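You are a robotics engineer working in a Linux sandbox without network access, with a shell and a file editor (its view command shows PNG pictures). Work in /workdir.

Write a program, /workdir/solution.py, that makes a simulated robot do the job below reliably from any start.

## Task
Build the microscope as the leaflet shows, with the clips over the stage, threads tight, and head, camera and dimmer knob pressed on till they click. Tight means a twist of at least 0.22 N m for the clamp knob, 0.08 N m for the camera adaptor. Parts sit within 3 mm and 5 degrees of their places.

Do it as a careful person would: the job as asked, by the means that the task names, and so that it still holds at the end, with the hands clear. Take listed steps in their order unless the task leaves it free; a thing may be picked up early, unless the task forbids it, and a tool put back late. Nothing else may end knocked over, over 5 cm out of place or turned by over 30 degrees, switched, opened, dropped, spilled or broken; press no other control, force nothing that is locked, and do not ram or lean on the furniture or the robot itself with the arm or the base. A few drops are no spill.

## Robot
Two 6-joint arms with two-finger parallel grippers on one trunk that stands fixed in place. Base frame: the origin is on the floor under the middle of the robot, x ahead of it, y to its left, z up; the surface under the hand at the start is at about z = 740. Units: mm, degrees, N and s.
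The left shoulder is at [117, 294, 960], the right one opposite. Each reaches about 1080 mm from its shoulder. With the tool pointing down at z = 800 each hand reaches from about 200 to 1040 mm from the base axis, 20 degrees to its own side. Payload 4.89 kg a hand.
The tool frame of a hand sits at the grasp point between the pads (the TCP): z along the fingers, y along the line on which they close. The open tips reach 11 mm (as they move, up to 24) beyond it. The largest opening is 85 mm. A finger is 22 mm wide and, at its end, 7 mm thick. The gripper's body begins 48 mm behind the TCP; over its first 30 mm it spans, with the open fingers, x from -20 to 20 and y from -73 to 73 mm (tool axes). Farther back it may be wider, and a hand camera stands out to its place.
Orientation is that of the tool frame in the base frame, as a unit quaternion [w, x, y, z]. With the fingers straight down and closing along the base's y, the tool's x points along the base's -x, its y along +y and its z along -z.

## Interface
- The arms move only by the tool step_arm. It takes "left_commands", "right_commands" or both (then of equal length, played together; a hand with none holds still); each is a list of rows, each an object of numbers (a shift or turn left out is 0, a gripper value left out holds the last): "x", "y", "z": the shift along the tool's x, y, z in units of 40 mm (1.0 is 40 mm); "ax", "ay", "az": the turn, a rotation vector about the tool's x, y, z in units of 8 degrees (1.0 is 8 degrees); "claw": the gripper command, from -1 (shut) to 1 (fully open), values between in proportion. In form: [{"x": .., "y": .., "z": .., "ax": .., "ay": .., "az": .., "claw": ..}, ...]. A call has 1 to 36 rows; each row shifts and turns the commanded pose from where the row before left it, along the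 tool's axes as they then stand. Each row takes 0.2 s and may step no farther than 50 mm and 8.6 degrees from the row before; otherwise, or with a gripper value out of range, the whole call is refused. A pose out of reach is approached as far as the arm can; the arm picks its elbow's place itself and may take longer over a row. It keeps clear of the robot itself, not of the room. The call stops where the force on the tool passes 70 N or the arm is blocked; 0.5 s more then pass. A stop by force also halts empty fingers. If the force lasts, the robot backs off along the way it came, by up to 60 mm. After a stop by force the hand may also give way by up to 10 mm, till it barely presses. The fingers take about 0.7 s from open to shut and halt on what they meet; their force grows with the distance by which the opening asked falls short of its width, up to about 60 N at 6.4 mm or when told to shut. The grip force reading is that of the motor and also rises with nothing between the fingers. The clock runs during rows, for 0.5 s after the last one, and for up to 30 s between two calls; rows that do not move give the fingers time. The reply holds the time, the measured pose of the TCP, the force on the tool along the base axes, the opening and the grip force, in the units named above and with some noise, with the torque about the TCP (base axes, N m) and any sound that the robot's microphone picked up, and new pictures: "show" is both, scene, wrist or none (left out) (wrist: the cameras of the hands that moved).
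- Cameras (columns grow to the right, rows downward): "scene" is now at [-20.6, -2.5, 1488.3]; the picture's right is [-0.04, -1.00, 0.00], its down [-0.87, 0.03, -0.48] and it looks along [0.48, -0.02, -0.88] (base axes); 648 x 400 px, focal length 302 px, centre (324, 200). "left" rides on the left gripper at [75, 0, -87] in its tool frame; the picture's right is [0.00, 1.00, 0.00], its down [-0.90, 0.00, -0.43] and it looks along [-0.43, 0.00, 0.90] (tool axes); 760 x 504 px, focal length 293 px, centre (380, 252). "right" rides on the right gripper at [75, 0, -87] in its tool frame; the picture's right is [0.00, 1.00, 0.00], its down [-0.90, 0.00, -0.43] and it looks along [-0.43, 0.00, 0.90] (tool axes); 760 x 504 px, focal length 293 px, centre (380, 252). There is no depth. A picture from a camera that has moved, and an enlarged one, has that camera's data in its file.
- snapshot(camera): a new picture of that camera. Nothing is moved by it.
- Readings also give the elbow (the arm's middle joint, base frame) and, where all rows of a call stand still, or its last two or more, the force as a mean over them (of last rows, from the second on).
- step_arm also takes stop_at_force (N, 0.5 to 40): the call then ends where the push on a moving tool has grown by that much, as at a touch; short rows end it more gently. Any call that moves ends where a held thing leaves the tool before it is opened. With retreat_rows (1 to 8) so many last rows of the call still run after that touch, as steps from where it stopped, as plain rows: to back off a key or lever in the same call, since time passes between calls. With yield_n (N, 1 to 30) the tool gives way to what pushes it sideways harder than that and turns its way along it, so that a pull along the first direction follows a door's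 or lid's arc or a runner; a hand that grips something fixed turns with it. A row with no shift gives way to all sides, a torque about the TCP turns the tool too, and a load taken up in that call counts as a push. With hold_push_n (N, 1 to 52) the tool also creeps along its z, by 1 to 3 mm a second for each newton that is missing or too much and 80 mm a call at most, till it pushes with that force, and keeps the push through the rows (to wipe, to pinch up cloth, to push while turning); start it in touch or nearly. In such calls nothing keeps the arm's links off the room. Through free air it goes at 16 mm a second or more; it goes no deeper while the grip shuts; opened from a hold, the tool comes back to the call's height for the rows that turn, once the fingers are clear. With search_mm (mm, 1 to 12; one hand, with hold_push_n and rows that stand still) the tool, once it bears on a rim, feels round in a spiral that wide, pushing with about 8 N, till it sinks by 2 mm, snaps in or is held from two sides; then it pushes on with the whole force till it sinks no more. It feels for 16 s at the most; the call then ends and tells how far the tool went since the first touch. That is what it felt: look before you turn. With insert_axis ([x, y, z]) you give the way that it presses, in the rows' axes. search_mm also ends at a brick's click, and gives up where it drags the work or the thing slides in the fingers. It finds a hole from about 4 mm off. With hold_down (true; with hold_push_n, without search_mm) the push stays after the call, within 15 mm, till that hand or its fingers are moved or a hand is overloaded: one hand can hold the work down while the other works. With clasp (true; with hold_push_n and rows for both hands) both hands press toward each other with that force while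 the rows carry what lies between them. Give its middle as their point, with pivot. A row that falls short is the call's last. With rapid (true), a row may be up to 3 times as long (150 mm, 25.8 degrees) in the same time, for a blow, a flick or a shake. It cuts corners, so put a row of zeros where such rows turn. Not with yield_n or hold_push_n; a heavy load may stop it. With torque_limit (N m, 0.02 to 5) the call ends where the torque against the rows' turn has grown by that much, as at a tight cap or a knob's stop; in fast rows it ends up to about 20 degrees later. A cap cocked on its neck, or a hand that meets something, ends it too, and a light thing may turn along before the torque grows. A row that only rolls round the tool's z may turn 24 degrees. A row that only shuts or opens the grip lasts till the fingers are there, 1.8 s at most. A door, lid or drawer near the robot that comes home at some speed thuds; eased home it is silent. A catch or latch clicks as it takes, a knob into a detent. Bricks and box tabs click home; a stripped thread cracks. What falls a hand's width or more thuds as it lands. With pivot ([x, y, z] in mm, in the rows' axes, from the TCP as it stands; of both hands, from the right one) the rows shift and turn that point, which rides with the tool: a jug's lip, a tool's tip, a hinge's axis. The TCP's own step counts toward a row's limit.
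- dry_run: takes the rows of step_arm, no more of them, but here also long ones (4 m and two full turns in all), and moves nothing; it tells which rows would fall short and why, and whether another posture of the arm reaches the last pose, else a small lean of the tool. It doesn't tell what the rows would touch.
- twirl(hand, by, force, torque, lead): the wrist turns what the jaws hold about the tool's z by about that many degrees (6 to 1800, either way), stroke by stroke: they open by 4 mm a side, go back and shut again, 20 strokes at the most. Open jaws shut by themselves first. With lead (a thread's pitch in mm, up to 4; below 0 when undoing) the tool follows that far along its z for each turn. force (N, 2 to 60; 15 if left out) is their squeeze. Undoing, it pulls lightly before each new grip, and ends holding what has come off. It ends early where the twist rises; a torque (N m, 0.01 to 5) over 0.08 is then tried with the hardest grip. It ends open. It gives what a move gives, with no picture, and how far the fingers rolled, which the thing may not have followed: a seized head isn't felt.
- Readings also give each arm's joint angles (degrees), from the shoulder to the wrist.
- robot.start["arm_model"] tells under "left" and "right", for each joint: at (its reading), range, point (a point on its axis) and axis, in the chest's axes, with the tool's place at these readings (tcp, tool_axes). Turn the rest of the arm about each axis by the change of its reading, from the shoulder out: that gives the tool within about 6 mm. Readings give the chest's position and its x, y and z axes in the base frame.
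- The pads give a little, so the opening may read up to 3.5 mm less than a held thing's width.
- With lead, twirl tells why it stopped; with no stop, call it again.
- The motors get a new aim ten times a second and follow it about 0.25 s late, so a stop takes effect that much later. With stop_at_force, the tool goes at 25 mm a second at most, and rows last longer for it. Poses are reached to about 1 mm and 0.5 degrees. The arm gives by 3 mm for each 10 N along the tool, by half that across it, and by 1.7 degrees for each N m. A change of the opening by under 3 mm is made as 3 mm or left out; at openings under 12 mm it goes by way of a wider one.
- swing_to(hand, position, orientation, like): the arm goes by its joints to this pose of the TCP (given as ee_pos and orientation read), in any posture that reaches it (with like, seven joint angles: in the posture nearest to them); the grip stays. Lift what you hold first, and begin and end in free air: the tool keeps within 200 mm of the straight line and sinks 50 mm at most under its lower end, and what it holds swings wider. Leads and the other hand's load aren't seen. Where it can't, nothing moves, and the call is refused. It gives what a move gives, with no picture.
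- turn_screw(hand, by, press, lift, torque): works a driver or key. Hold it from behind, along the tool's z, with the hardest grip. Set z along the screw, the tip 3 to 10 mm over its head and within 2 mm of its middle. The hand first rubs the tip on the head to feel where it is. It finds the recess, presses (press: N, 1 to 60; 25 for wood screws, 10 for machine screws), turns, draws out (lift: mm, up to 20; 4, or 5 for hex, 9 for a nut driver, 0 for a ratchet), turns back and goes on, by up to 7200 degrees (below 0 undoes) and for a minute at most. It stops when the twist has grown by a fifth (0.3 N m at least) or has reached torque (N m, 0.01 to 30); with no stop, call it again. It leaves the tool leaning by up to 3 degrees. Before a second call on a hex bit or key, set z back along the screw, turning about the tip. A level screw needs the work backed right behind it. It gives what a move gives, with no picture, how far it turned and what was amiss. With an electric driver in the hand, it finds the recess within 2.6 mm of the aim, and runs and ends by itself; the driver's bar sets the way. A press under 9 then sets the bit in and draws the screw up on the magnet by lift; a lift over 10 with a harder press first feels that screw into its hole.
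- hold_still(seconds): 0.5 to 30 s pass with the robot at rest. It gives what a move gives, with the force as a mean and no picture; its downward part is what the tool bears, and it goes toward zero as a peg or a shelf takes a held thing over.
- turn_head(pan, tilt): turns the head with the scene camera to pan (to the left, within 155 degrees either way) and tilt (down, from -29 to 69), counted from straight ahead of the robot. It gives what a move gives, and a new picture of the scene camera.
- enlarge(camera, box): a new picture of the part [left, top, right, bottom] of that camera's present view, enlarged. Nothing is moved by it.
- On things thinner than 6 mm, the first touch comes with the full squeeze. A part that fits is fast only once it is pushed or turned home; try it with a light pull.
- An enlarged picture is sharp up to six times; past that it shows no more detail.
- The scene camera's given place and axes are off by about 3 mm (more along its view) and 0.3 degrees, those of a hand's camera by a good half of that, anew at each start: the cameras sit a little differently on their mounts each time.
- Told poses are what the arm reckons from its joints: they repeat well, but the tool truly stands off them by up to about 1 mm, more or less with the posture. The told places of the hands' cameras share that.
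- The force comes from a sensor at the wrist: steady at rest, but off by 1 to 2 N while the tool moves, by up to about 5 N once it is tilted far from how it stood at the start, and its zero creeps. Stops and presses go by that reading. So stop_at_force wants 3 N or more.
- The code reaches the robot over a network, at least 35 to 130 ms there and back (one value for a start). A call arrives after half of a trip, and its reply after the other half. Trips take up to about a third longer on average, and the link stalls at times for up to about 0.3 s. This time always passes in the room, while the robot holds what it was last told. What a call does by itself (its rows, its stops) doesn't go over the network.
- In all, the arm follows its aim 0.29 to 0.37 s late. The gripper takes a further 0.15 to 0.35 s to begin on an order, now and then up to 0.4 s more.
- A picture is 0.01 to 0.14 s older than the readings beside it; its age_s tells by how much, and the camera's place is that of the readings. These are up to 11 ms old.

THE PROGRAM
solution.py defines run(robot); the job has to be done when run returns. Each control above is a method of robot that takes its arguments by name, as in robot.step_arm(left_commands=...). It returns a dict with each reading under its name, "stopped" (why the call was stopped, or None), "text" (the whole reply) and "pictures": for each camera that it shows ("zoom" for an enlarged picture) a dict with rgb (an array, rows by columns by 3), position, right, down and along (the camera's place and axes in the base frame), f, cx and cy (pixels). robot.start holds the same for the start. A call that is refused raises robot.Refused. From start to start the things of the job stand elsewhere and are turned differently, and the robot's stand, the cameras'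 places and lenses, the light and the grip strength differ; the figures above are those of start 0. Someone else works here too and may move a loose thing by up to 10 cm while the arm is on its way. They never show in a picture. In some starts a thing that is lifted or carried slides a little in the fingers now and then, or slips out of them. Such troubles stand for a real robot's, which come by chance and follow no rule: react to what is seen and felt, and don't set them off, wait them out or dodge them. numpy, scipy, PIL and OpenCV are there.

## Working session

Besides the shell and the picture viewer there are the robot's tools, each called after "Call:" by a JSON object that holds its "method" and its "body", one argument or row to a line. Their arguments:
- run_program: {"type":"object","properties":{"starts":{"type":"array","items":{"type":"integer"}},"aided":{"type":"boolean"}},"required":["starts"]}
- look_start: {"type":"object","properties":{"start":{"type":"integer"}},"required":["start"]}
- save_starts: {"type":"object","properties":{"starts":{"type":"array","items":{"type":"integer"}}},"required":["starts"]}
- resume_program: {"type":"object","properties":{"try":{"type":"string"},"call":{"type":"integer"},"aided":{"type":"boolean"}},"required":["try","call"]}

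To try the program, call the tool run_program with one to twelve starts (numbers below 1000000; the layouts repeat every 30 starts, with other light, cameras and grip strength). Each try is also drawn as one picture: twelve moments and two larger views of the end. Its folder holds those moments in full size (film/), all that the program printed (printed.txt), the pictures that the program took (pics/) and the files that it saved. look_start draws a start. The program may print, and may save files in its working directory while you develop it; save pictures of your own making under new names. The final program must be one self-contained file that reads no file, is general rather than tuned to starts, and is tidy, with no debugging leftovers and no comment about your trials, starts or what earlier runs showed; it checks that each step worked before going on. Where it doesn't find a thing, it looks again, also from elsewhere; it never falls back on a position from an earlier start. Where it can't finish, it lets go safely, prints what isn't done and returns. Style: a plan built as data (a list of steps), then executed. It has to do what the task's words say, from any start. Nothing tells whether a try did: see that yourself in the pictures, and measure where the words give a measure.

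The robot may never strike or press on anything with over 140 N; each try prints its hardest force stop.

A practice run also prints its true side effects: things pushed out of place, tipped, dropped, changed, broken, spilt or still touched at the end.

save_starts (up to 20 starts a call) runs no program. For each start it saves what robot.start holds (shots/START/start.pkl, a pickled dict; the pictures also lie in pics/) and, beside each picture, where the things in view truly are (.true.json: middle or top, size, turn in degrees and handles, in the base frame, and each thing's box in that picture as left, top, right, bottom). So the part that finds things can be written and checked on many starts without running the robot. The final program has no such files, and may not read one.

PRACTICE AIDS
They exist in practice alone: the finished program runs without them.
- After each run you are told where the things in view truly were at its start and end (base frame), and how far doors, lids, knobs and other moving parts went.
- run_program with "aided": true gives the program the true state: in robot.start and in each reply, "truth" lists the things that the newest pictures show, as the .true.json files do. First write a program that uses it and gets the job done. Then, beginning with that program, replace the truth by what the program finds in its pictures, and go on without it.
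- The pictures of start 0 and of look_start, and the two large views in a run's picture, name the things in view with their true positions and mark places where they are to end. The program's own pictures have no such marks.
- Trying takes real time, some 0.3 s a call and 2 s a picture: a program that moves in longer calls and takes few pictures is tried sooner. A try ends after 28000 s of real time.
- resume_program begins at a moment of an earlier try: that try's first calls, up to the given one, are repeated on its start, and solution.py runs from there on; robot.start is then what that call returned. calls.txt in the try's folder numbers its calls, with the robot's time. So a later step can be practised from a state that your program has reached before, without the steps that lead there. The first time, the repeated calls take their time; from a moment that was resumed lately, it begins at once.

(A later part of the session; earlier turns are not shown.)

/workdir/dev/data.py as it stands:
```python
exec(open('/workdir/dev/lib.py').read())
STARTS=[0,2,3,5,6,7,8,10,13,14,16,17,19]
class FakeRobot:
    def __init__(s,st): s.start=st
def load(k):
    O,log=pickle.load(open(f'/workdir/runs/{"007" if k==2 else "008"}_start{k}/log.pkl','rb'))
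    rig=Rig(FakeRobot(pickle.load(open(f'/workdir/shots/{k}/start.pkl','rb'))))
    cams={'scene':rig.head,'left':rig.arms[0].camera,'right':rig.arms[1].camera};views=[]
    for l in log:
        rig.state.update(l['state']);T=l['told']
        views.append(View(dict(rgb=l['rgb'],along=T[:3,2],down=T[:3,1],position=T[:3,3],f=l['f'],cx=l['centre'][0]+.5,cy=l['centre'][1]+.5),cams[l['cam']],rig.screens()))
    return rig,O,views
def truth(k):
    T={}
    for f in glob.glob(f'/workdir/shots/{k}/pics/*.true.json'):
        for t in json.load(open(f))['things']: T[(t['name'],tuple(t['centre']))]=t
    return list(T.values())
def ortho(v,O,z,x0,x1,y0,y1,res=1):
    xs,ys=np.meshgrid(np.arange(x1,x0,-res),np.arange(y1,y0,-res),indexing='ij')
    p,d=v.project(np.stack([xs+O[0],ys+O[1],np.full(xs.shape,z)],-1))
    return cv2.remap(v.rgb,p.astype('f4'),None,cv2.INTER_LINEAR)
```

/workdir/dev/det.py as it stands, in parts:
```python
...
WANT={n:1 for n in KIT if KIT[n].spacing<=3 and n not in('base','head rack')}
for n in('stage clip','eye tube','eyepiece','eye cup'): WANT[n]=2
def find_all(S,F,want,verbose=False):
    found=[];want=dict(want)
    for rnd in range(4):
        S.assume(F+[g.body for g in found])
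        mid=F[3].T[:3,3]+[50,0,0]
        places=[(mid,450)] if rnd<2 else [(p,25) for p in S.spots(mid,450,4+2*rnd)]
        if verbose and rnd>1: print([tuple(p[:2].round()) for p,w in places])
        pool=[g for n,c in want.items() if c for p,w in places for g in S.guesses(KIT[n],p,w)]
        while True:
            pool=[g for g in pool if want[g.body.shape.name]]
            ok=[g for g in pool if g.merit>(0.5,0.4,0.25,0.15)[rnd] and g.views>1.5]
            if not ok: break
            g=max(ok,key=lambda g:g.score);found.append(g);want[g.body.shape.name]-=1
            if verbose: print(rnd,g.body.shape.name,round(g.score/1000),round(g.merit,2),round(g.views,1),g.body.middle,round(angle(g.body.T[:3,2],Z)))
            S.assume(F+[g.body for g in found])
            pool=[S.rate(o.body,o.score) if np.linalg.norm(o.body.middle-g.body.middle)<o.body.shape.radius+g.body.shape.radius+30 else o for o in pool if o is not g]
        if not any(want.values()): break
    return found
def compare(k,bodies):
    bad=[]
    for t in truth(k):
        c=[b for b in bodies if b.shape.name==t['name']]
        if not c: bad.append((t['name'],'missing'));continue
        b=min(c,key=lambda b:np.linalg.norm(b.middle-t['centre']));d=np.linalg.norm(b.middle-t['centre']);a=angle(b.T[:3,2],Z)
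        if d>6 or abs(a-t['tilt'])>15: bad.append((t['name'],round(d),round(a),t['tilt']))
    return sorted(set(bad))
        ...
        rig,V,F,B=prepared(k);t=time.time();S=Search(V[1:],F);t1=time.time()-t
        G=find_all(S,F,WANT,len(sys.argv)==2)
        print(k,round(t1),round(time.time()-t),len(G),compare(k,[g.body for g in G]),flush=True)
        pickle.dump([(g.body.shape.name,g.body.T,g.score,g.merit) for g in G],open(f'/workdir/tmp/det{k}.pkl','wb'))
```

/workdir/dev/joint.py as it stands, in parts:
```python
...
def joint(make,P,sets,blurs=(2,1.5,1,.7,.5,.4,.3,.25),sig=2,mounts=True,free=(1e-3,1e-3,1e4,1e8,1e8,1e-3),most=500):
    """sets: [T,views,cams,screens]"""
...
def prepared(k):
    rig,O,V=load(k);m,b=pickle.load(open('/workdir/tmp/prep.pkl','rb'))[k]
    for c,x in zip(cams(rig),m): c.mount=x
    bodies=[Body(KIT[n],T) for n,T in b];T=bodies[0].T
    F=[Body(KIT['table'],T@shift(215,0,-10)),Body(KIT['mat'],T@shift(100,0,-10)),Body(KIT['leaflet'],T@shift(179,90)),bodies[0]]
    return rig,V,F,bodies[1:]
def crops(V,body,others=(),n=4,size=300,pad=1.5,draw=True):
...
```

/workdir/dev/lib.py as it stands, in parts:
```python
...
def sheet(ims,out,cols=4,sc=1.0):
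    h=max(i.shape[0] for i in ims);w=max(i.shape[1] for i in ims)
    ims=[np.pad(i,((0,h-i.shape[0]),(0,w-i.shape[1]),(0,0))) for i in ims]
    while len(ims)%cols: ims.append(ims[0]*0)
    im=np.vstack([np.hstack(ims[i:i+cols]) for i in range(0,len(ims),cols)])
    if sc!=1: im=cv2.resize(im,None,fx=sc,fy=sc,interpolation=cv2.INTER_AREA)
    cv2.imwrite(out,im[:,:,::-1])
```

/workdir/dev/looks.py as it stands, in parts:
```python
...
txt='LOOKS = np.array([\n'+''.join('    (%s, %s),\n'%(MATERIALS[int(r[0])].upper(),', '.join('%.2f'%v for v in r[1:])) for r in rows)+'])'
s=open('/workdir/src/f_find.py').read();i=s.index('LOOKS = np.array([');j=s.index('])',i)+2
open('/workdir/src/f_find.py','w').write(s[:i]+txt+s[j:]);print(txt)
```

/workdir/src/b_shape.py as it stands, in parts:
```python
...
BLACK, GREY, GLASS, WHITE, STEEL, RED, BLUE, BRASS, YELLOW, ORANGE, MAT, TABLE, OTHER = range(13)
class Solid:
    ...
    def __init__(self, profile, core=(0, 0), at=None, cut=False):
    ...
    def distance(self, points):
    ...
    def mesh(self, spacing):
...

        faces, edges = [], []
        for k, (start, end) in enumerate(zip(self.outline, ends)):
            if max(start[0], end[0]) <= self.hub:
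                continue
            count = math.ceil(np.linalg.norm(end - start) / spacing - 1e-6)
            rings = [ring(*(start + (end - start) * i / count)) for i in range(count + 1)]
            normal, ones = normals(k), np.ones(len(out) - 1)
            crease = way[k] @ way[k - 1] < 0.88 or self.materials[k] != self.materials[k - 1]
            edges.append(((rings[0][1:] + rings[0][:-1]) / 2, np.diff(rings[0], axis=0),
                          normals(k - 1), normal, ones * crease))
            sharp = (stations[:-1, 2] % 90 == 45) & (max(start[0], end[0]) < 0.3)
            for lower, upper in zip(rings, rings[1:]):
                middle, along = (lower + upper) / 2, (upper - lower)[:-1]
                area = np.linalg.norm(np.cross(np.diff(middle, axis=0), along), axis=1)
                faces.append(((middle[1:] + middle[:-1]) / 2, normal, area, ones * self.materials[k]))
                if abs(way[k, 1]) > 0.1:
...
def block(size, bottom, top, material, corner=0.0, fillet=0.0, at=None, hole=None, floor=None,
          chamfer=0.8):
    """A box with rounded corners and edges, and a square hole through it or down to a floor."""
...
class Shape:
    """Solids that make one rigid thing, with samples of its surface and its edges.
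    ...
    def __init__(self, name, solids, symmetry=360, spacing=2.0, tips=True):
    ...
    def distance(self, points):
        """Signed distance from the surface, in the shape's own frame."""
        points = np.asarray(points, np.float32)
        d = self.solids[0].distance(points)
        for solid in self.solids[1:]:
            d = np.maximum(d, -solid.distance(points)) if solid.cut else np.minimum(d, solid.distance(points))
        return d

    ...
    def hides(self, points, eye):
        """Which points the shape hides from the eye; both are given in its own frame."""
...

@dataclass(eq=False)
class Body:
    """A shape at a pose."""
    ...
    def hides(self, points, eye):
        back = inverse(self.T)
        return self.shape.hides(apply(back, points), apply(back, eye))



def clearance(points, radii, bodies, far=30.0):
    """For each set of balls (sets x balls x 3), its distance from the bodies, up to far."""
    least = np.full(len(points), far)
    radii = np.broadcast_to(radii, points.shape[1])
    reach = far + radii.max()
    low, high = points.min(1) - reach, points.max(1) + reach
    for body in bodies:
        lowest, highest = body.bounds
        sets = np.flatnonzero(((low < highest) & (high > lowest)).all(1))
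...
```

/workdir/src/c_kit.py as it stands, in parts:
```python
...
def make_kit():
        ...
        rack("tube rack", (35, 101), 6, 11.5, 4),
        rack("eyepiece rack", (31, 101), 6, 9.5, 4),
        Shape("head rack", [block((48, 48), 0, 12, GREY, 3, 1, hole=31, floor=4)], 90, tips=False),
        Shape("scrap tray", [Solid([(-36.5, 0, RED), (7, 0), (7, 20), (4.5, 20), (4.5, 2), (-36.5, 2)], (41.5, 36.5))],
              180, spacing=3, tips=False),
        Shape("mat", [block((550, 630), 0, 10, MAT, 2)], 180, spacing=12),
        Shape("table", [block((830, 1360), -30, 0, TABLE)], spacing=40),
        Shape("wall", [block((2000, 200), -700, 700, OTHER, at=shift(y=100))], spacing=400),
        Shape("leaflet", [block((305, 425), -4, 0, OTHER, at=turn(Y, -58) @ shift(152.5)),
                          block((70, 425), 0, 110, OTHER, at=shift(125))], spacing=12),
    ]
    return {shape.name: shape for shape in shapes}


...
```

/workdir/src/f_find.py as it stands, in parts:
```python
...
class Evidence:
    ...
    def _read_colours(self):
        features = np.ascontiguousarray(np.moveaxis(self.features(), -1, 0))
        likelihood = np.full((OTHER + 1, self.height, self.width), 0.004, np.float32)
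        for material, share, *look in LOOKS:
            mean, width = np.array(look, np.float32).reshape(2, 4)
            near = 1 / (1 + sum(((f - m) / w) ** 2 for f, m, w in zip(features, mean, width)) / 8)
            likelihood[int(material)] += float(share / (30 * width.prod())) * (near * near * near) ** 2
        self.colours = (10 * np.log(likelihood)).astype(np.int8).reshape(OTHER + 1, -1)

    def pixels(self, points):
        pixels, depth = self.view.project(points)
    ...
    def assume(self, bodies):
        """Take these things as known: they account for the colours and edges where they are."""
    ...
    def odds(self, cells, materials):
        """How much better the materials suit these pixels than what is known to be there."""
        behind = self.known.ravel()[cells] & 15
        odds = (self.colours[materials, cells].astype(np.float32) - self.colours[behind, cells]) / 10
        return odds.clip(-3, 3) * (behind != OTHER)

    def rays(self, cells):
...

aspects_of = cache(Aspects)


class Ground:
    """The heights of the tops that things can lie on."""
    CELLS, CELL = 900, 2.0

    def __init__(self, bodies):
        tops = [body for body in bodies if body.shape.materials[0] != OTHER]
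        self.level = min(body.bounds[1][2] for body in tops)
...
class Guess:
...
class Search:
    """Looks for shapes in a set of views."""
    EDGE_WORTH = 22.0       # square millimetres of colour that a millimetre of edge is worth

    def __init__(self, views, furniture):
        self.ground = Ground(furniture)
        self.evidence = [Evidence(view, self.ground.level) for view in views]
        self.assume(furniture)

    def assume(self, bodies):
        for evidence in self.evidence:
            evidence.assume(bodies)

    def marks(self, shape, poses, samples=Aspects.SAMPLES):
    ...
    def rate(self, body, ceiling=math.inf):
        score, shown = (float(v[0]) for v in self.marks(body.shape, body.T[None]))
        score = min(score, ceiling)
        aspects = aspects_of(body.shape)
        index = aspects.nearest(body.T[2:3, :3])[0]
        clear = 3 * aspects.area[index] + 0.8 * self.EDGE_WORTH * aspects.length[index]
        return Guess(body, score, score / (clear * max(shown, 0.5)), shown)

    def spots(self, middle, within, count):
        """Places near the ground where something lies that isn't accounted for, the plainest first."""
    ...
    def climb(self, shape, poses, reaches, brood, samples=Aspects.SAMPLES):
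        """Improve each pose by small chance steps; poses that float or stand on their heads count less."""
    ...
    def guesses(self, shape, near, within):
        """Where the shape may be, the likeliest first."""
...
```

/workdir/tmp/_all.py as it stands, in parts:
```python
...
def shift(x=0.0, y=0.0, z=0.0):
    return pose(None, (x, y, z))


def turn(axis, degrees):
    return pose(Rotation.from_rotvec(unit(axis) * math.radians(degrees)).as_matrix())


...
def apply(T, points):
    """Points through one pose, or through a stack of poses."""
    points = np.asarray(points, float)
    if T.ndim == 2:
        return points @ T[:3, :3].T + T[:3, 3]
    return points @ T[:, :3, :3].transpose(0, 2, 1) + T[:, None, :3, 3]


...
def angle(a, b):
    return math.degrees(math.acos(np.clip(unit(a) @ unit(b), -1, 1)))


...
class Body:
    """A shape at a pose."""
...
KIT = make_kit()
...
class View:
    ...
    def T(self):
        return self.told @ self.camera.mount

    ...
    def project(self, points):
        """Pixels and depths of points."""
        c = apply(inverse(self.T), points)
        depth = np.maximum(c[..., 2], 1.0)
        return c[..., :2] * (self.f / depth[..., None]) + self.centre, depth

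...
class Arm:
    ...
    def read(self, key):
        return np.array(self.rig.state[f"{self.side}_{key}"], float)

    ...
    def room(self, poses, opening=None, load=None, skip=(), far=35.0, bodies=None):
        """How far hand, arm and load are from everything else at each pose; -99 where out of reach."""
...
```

View /workdir/tmp/a.png

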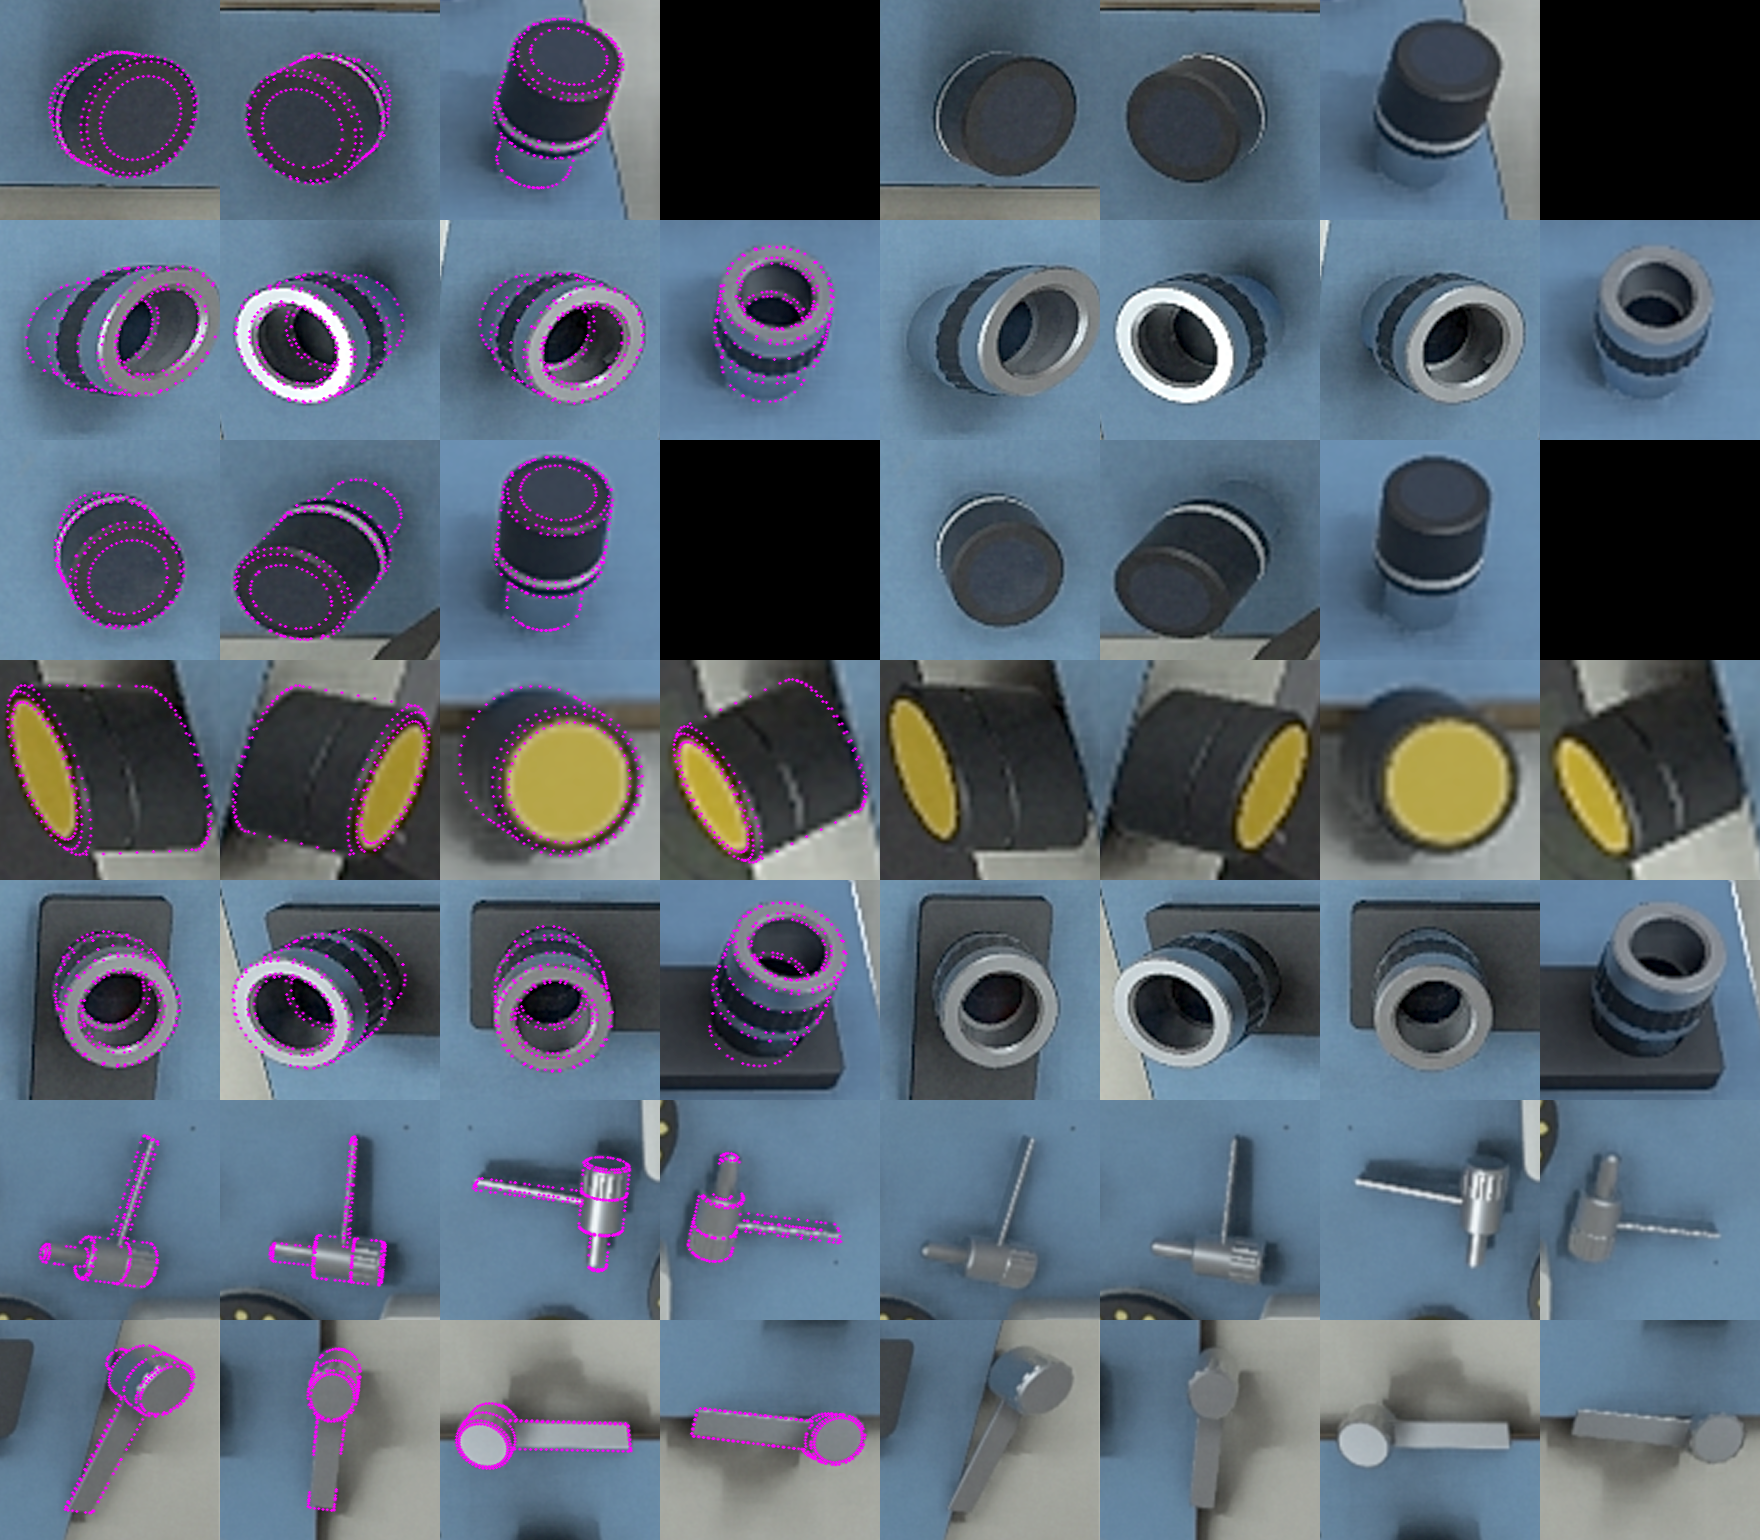

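```bash
cd /workdir && cat >> src/f_find.py <<'E'

    def _settle(self, pool, wanted, known):
        """Take guesses from the pool, best first, each against what the earlier ones leave."""
        taken, wanted = [], list(wanted)
        while True:
            pool = [guess for guess in pool if guess.body.shape in wanted and guess.merit > self.POOR
                    and guess.views > 0.25 * min(len(self.evidence), 5)]
            if not pool:
                return taken
            best = max(pool, key=lambda guess: guess.score * min(guess.merit, 0.9))
            taken.append(best)
            wanted.remove(best.body.shape)
            self.assume(known + [guess.body for guess in taken])
            pool = [guess if not guess.body.near(best.body, 30) else self.rate(guess.body, guess.score)
                    for guess in pool if guess is not best and not guess.body.overlaps(best.body)]

    def find(self, shapes, known, middle, within):
        """Guesses for as many of the shapes as show among the known things."""
        sure, doubtful = [], []
        for attempt in range(6):
            wanted = without(shapes, [guess.body.shape for guess in sure])
            bodies = known + [guess.body for guess in sure]
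            self.assume(bodies)
            places = [(middle, within)] if attempt in (0, 1, 3) else [
                (spot, 25) for spot in self.spots(middle, within, len(wanted) + attempt)]
            pool = [self.rate(guess.body, guess.score) for guess in doubtful] + [
                guess for shape in dict.fromkeys(wanted) for place in places for guess in self.guesses(shape, *place)]
            taken = self._settle([guess for guess in pool if not any(map(guess.body.overlaps, bodies))], wanted, bodies)
            missing = without(wanted, [guess.body.shape for guess in taken if guess.merit > self.SURE])
            largest = max([shape.areas.sum() for shape in missing], default=0)
            firm = [guess for guess in taken if guess.merit > self.SURE and 2.2 * guess.body.shape.areas.sum() > largest]
            sure, doubtful = sure + firm, without(taken, firm)
            if len(taken) == len(wanted) and (not doubtful or attempt >= 2 and min(g.merit for g in taken) > self.FAIR):
                break
        return sure + doubtful
E
python - <<'E'
s=open('/workdir/src/f_find.py').read()
s=s.replace("@dataclass\nclass Guess","@dataclass(eq=False)\nclass Guess")
s=s.replace("is worth\n\n    def __init__(self, views","is worth\n    POOR, FAIR, SURE = 0.15, 0.3, 0.55      # merits\n\n    def __init__(self, views")
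s=s.replace('''aspects_of = cache(Aspects)
''','''aspects_of = cache(Aspects)


def without(items, others):
    items = list(items)
    for other in others:
        items.remove(other)
    return items
''')
open('/workdir/src/f_find.py','w').write(s)
s=open('/workdir/src/b_shape.py').read()
s=s.replace('''        return self.shape.hides(apply(back, points), apply(back, eye))

''','''        return self.shape.hides(apply(back, points), apply(back, eye))

    def near(self, other, margin=0.0):
        return np.linalg.norm(self.middle - other.middle) < self.shape.radius + other.shape.radius + margin

    def overlaps(self, other):
        """Whether the two take the same room."""
        if max(self.shape.spacing, other.shape.spacing) > 3 or not self.near(other):
            return False
        small, large = sorted((self, other), key=lambda body: body.shape.radius)
        return (large.distance(small.skin) < 0.5).mean() > 0.35
''')
open('/workdir/src/b_shape.py','w').write(s)
s=open('/workdir/dev/det.py').read()
old=s[s.index("def find_all"):s.index("def compare")]
s=s.replace(old,"")
s=s.replace("G=find_all(S,F,WANT,len(sys.argv)==2)","G=S.find([KIT[n] for n,c in WANT.items() for _ in range(c)],F,F[3].T[:3,3]+[50,0,0],450)")
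s=s.replace("compare(k,[g.body for g in G]),flush","compare(k,[g.body for g in G]),[(g.body.shape.name,round(g.merit,2)) for g in G if g.merit<.5],flush")
open('/workdir/dev/det.py','w').write(s)
E
export OMP_NUM_THREADS=1; python dev/det.py 0 2 3 5 6 7 > tmp/o1 & python dev/det.py 8 10 13 14 16 17 19 > tmp/o2; wait; cat tmp/o1 tmp/o2
```

```text
0 3 36 24 [('long spacer', 3, 179, 0), ('stage clip', 247, 80, 90)] [('column washer', np.float64(0.43)), ('stage clip', np.float64(0.27)), ('stage clip', np.float64(0.3))]
2 2 78 24 [] [('camera adaptor', np.float64(0.49)), ('stage clip', np.float64(0.37)), ('stage clip', np.float64(0.27))]
3 3 42 24 [('stage clip', 138, 91, 90)] [('eye cup', np.float64(0.47)), ('stage clip', np.float64(0.29)), ('eyepiece', np.float64(0.28)), ('stage clip', np.float64(0.27))]
5 2 44 24 [('dimmer knob', 355, 75, 90), ('stage clip', 224, 89, 128)] [('eye cup', np.float64(0.47)), ('camera adaptor', np.float64(0.47)), ('eyepiece', np.float64(0.34)), ('stage clip', np.float64(0.31)), ('stage clip', np.float64(0.31)), ('dimmer knob', np.float64(0.47))]
6 3 39 24 [('stage clip', 112, 87, 90), ('zoom body', 8, 0, 0)] [('eye cup', np.float64(0.47)), ('camera adaptor', np.float64(0.47)), ('dimmer knob', np.float64(0.41)), ('stage clip', np.float64(0.22)), ('stage clip', np.float64(0.3))]
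7 2 83 24 [] [('camera adaptor', np.float64(0.49)), ('stage clip', np.float64(0.32)), ('stage clip', np.float64(0.34)), ('eyepiece', np.float64(0.34)), ('eyepiece', np.float64(0.31))]
8 3 86 24 [] [('eye cup', np.float64(0.44)), ('stage clip', np.float64(0.34)), ('stage clip', np.float64(0.32))]
10 3 34 24 [('dimmer knob', 451, 77, 90)] [('eye tube', np.float64(0.27)), ('stage clip', np.float64(0.32)), ('stage clip', np.float64(0.35)), ('dimmer knob', np.float64(0.35))]
13 2 19 24 [('ring light', 7, 10, 0), ('stage clip', 118, 88, 18), ('zoom body', 8, 1, 0)] [('eye tube', np.float64(0.4)), ('stage clip', np.float64(0.32)), ('dimmer knob', np.float64(0.4)), ('stage clip', np.float64(0.31))]
14 2 49 24 [] [('eye cup', np.float64(0.48)), ('eye tube', np.float64(0.38)), ('stage clip', np.float64(0.33)), ('stage clip', np.float64(0.31)), ('camera adaptor', np.float64(0.28))]
16 3 42 24 [('stage clip', 151, 93, 90)] [('stage clip', np.float64(0.3)), ('dimmer knob', np.float64(0.39)), ('stage clip', np.float64(0.3))]
17 2 23 24 [('long spacer', 3, 179, 0), ('stage clip', 221, 19, 90)] [('eye cup', np.float64(0.46)), ('stage clip', np.float64(0.42)), ('stage clip', np.float64(0.37))]
19 3 18 24 [] [('eyepiece', np.float64(0.39)), ('stage clip', np.float64(0.33)), ('stage clip', np.float64(0.35))]
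```

```bash
cd /workdir && cat > dev/bad.py <<'E'
exec(open('/workdir/dev/det.py').read().split("if __name__")[0])
ims=[]
for k in map(int,sys.argv[1:]):
    rig,V,F,B=prepared(k);G=[Body(KIT[n],T) for n,T,_,_ in pickle.load(open(f'tmp/det{k}.pkl','rb'))]
    for t in {tuple(t['centre']):t for t in truth(k)}.values():
        c=[b for b in G if b.shape.name==t['name']]
        if not c or min(np.linalg.norm(b.middle-t['centre']) for b in c)>12:
            TT=[u['centre'] for u in truth(k) if u['name']==t['name']];s=KIT[t['name']]
            print(k,t['name'],t['centre'],t['tilt'],[b.middle for b in c])
            x=crops(V[1:],Body(s,shift(*(t['centre']-s.middle))),n=3,size=220,pad=1.5,draw=False);ims+=x+[np.zeros((220,220,3),'u1')]*(3-len(x))
            x=crops(V[1:],max(c,key=lambda b:min(np.linalg.norm(b.middle-u) for u in TT)),n=3,size=220,pad=1.5) if c else [];ims+=x+[np.zeros((220,220,3),'u1')]*(3-len(x))
sheet(ims,'tmp/a.png',6)
E
python dev/bad.py 0 3 5 6 10 16 17
```

```text
0 stage clip [275.0, 337.0, 752.0] 90 [array([433.49, 147.85, 757.1 ]), array([634.24, -94.92, 764.56])]
3 stage clip [380.0, 264.0, 746.0] 90 [array([497.68, 192.25, 756.84]), array([ 778.43, -194.98,  767.96])]
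5 stage clip [318.0, 137.0, 752.0] 128 [array([540.63, 116.94, 754.55]), array([ 622.97, -182.53,  776.34])]
5 dimmer knob [465.0, -358.0, 750.0] 90 [array([ 746.2 , -140.92,  762.9 ])]
6 stage clip [388.0, 238.0, 755.0] 90 [array([500.22, 240.95, 753.35]), array([ 784.48, -172.47,  756.25])]
10 dimmer knob [200.0, -117.0, 750.0] 90 [array([644.46, -38.1 , 758.59])]
16 stage clip [240.0, 321.0, 746.0] 90 [array([356.27, 225.04, 754.69]), array([ 623.45, -144.31,  763.65])]
17 stage clip [373.0, 395.0, 746.0] 90 [array([325.99, 178.83, 750.61]), array([748.19, -86.54, 770.25])]
```

View /workdir/tmp/a.png

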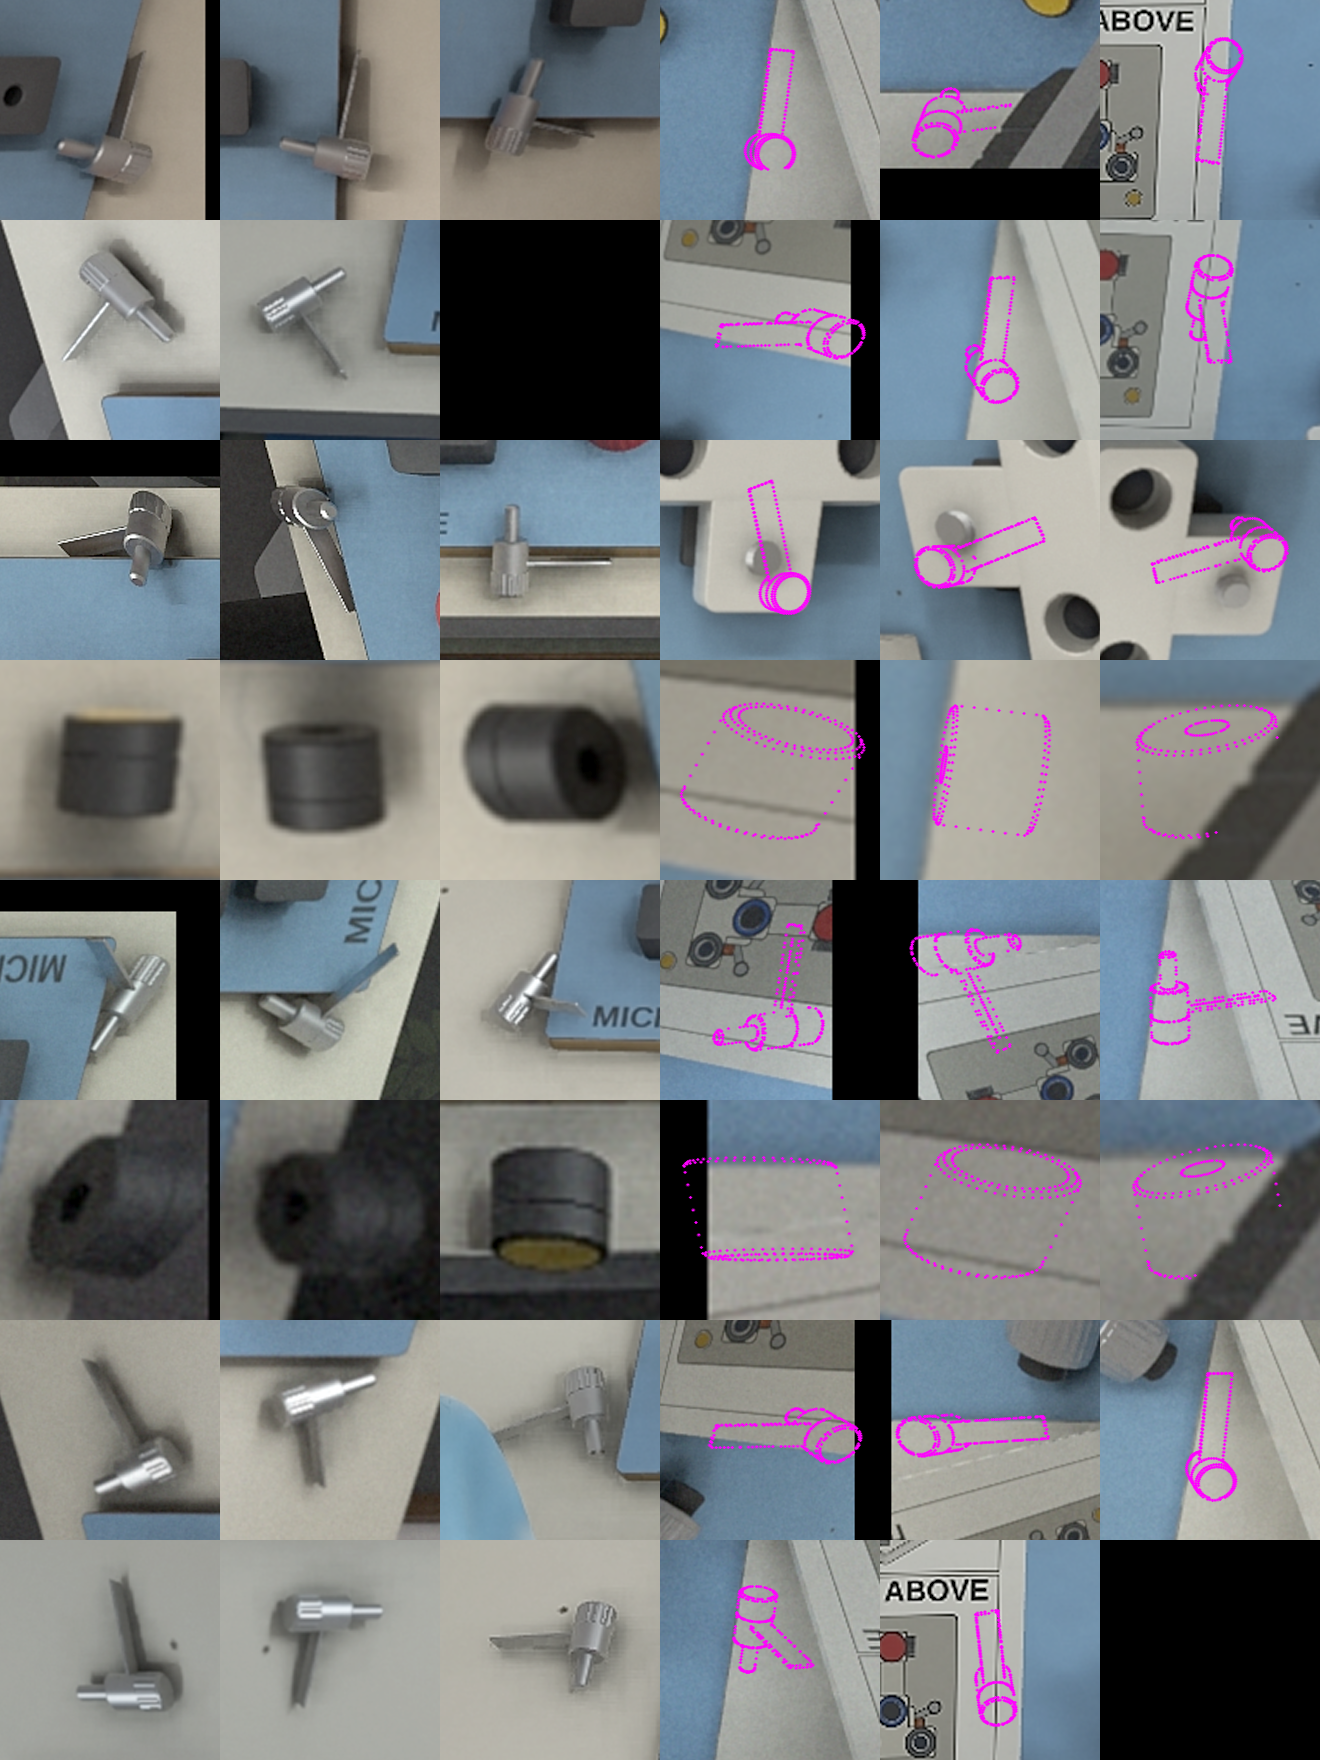

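```bash
cd /workdir && cat > dev/t.py <<'E'
exec(open('/workdir/dev/joint.py').read())
ims=[]
for k in (0,17):
    rig,V,F,B=prepared(k)
    for i in (0,4,17):
        if i<len(V):
            im=(255*(V[i].rgb/255.)**.7).astype('u1')
            for b in F[:3]:
                e=b.shape.edges[b.shape.creases]
                for p in V[i].project(apply(b.T,e))[0]: cv2.circle(im,(int(p[0]),int(p[1])),1,(255,0,255),-1)
            ims.append(cv2.resize(im,(650,420)))
sheet(ims,'tmp/a.png',3)
E
python dev/t.py
```

```text
(no output)
```

View /workdir/tmp/a.png

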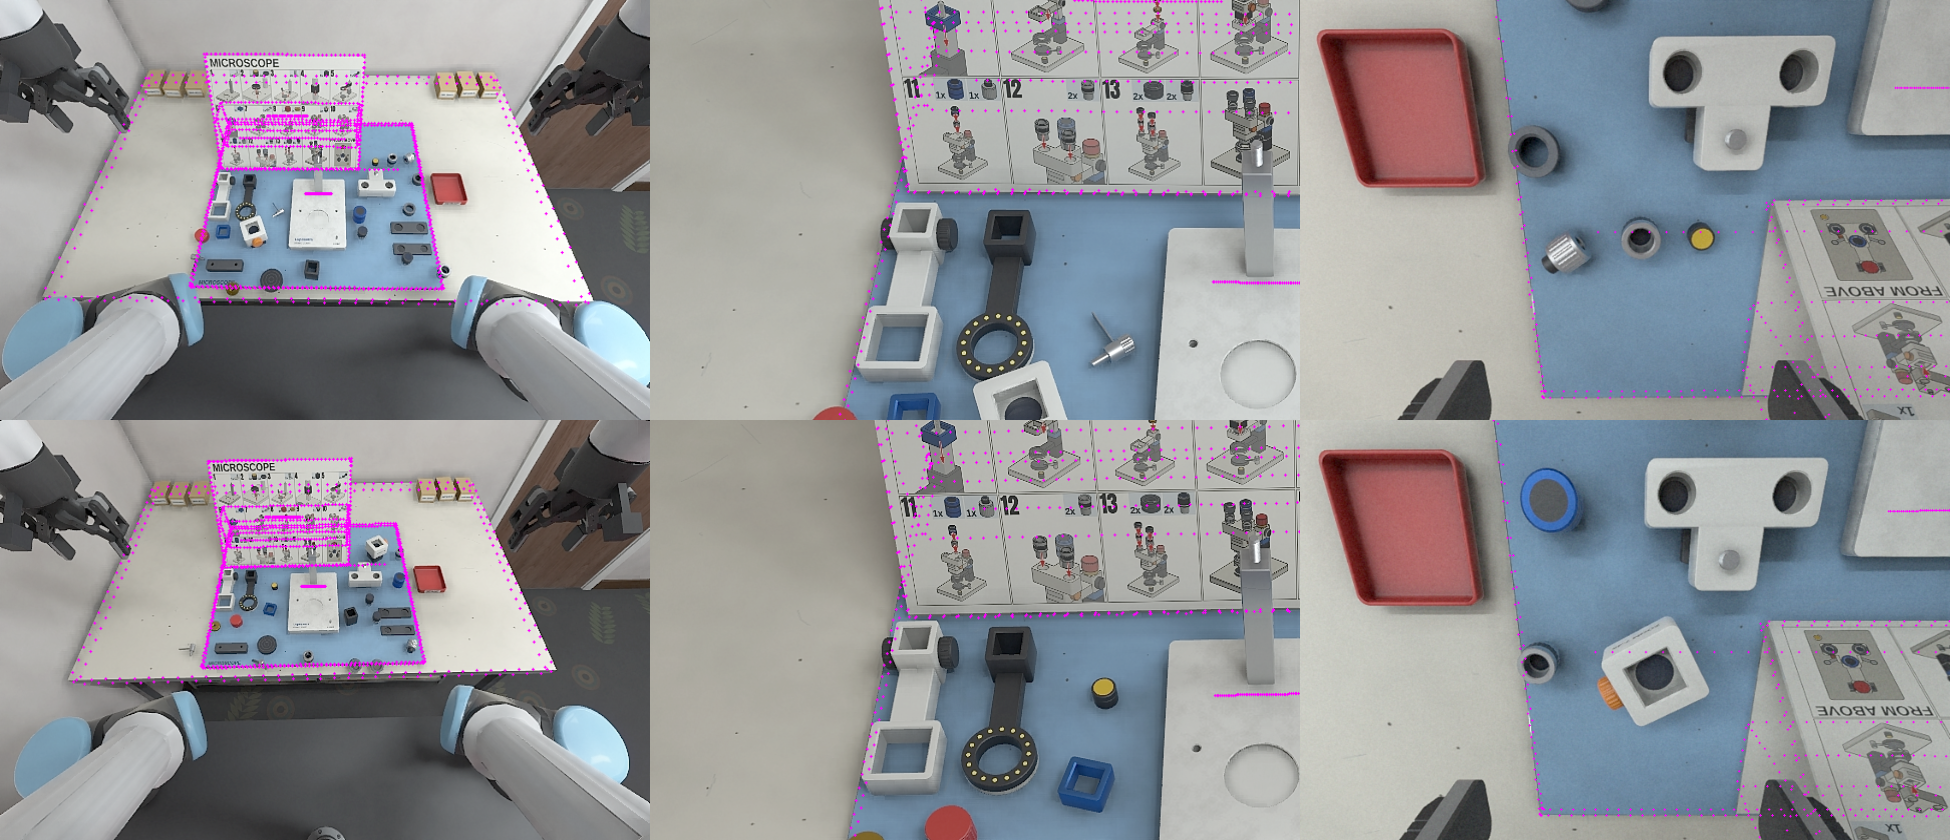

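```bash
cd /workdir && python - <<'E'
s=open('/workdir/src/b_shape.py').read()
s=s.replace("crease = way[k] @ way[k - 1] < 0.88 or self.materials[k] != self.materials[k - 1]","crease = start[0] > self.hub and (way[k] @ way[k - 1] < 0.88 or self.materials[k] != self.materials[k - 1])")
open('/workdir/src/b_shape.py','w').write(s)
s=open('/workdir/src/c_kit.py').read()
s=s.replace("""        Shape("leaflet", [block((305, 425), -4, 0, OTHER, at=turn(Y, -58) @ shift(152.5)),
                          block((70, 425), 0, 110, OTHER, at=shift(125))], spacing=12),""","""        Shape("leaflet", [block((305, 430), -4, 0, OTHER, at=turn(Y, -58) @ shift(152.5)),
                          block((70, 430), 0, 110, OTHER, at=shift(125)),
                          block((260, 432), 0, 3, OTHER, at=shift(128))], spacing=12),""")
open('/workdir/src/c_kit.py','w').write(s)
s=open('/workdir/src/f_find.py').read()
s=s.replace("""        self.colours = (10 * np.log(likelihood)).astype(np.int8).reshape(OTHER + 1, -1)
""","""        self.colours = (10 * np.log(likelihood)).astype(np.int8).reshape(OTHER + 1, -1)
        self.clutter = self.colours.max(0) - 30
""")
s=s.replace("""        odds = (self.colours[materials, cells].astype(np.float32) - self.colours[behind, cells]) / 10
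        return odds.clip(-3, 3) * (behind != OTHER)
""","""        odds = self.colours[materials, cells] - np.maximum(self.colours[behind, cells], self.clutter[cells])
        return np.maximum(odds, -30) * np.where(behind == OTHER, np.float32(0), np.float32(0.1))
""")
s=s.replace("""            taken.append(best)
            wanted.remove(best.body.shape)
""","""            taken.append(self.polish(best.body) if best.merit > self.FAIR else best)
            wanted.remove(best.body.shape)
""")
s=s.replace("""    def _settle(self""","""    def polish(self, body, reach=4.0):
        poses, scores = self.climb(body.shape, np.array([body.T] * 3), np.geomspace(reach, 0.7, 14), 24)
        return self.rate(Body(body.shape, poses[scores.argmax()]), scores.max())

    def _settle(self""")
s=s.replace("return Guess(body, score, score / (clear * max(shown, 0.5)), shown)","return Guess(body, score, float(score / (clear * max(shown, 0.5))), shown)")
open('/workdir/src/f_find.py','w').write(s)
E
cat > dev/mkfound.py <<'E'
# detections checked against truth (missing ones searched at the true place) -> tmp/found.pkl
exec(open('/workdir/dev/det.py').read().split("if __name__")[0])
out={}
for k in STARTS:
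    rig,V,F,B=prepared(k);G=[Body(KIT[n],T) for n,T,_,_ in pickle.load(open(f'tmp/det{k}.pkl','rb'))]
    TR=list({tuple(t['centre']):t for t in truth(k)}.values());names={t['name'] for t in TR}
    G=[b for b in G if b.shape.name not in names or any(t['name']==b.shape.name and np.linalg.norm(b.middle-t['centre'])<12 for t in TR)]
    S=Search(V[1:],F)
    for t in TR:
        if not any(t['name']==b.shape.name and np.linalg.norm(b.middle-t['centre'])<12 for b in G):
            S.assume(F+G);g=max((g for r in range(4) for g in S.guesses(KIT[t['name']],np.array(t['centre']),15)),key=lambda g:g.score)
            print(k,t['name'],t['centre'],t['tilt'],g.body.middle,round(angle(g.body.T[:3,2],Z)),round(g.merit,2),round(g.score),round(g.views,1),flush=True);G.append(g.body)
    for i,b in enumerate(G):
        S.assume(F+[o for o in G if o is not b]);G[i]=S.polish(b,6).body
    out[k]=[(b.shape.name,b.T) for b in G]
pickle.dump(out,open('/workdir/tmp/found.pkl','wb'))
E
export OMP_NUM_THREADS=1; python dev/mkfound.py; python dev/looks.py found
```

```text
0 stage clip [275.0, 337.0, 752.0] 90 [275.22 337.09 756.08] 91 0.09 1765 5.2
3 stage clip [380.0, 264.0, 746.0] 90 [381.17 264.69 748.84] 89 0.15 2440 4.2
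5 stage clip [318.0, 137.0, 752.0] 128 [318.85 137.01 749.06] 106 0.01 287 5.6
5 dimmer knob [465.0, -358.0, 750.0] 90 [ 464.49 -358.83  750.53] 90 0.44 7987 6.8
6 stage clip [388.0, 238.0, 755.0] 90 [387.74 237.22 755.29] 90 0.1 1938 5.1
10 dimmer knob [200.0, -117.0, 750.0] 90 [ 199.92 -117.18  750.88] 89 0.25 3192 4.8
13 stage clip [381.0, 343.0, 753.0] 18 [380.22 342.22 753.14] 20 0.21 4612 5.2
16 stage clip [240.0, 321.0, 746.0] 90 [240.11 322.12 746.47] 90 0.16 2350 3.8
17 stage clip [373.0, 395.0, 746.0] 90 [373.75 396.36 744.42] 90 0.18 3261 4.6
black 20000 1.8
grey 20000 3.6
glass 6072 1.87
white 20000 4.31
steel 20000 2.37
red 14922 1.31
blue 13725 0.9
brass 8950 0.65
yellow 2417 1.77
orange 502 -0.36
mat 20000 5.91
table 20000 6.02
LOOKS = np.array([
    (BLACK, 0.63, -0.75, 0.24, -0.16, 1.34, 0.29, 0.03, 0.03, 0.72),
    (BLACK, 0.05, -0.48, 0.30, -0.45, 2.82, 0.39, 0.04, 0.15, 0.29),
    (BLACK, 0.19, -1.16, 0.13, -0.07, 1.29, 0.29, 0.05, 0.04, 0.54),
    (BLACK, 0.13, -0.79, 0.08, -0.03, 2.40, 0.32, 0.06, 0.05, 0.37),
    (GREY, 0.14, -0.89, 0.13, -0.07, 1.91, 0.40, 0.05, 0.04, 0.58),
    (GREY, 0.37, -0.54, 0.22, -0.14, 1.77, 0.30, 0.03, 0.03, 0.60),
    (GREY, 0.49, -0.47, 0.23, -0.15, 0.49, 0.15, 0.02, 0.02, 0.25),
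    (GLASS, 0.67, -0.83, 0.14, -0.00, 0.73, 0.13, 0.06, 0.05, 0.38),
    (GLASS, 0.33, -1.10, 0.21, -0.11, 1.75, 0.50, 0.05, 0.07, 0.71),
    (WHITE, 0.40, 0.17, 0.25, -0.22, 1.55, 0.33, 0.03, 0.03, 0.71),
    (WHITE, 0.08, -0.19, 0.19, -0.14, 1.70, 0.27, 0.04, 0.04, 0.77),
    (WHITE, 0.52, 0.44, 0.26, -0.22, 0.30, 0.11, 0.02, 0.02, 0.22),
    (STEEL, 0.18, -0.42, 0.02, -0.01, 1.57, 0.19, 0.04, 0.03, 0.62),
    (STEEL, 0.26, -0.05, 0.26, -0.20, 1.16, 0.14, 0.03, 0.03, 0.55),
    (STEEL, 0.18, -0.32, 0.16, -0.10, 2.00, 0.36, 0.04, 0.04, 0.57),
    (STEEL, 0.38, 0.13, 0.25, -0.18, 2.11, 0.37, 0.03, 0.03, 0.57),
    (RED, 0.41, -0.61, 1.08, -0.19, 1.68, 0.32, 0.24, 0.08, 0.51),
    (RED, 0.59, -0.34, 1.19, -0.22, 0.43, 0.16, 0.14, 0.03, 0.22),
    (BLUE, 0.26, -0.98, -0.48, 0.49, 1.46, 0.18, 0.09, 0.06, 0.59),
    (BLUE, 0.15, -0.56, -0.11, 0.22, 2.01, 0.26, 0.08, 0.08, 0.41),
    (BLUE, 0.59, -0.54, -0.30, 0.34, 1.69, 0.29, 0.06, 0.06, 0.57),
    (BRASS, 0.43, -0.50, 0.39, -0.78, 2.38, 0.40, 0.11, 0.26, 0.36),
    (BRASS, 0.57, -0.44, 0.51, -1.13, 0.82, 0.26, 0.03, 0.05, 0.55),
    (YELLOW, 1.00, -0.02, 0.44, -1.14, 1.27, 0.14, 0.03, 0.19, 0.95),
    (ORANGE, 1.00, -0.23, 0.80, -0.83, 1.65, 0.17, 0.05, 0.16, 0.55),
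    (MAT, 0.02, -0.04, 0.25, -0.22, 1.78, 0.27, 0.05, 0.06, 0.49),
    (MAT, 0.06, -0.41, 0.03, -0.02, 1.35, 0.27, 0.03, 0.03, 0.49),
    (MAT, 0.72, 0.04, -0.01, -0.00, 0.30, 0.11, 0.02, 0.02, 0.17),
    (MAT, 0.02, -0.41, 0.07, -0.05, 2.02, 0.43, 0.04, 0.03, 0.42),
    (MAT, 0.18, -0.17, 0.01, -0.01, 0.69, 0.15, 0.02, 0.02, 0.30),
    (TABLE, 0.10, 0.12, 0.29, -0.27, 0.83, 0.20, 0.02, 0.02, 0.41),
    (TABLE, 0.04, -0.34, 0.28, -0.25, 2.19, 0.52, 0.04, 0.04, 0.72),
    (TABLE, 0.04, -0.88, 0.27, -0.19, 0.57, 0.28, 0.03, 0.03, 0.28),
    (TABLE, 0.83, 0.39, 0.28, -0.27, 0.20, 0.14, 0.02, 0.02, 0.15),
])
```

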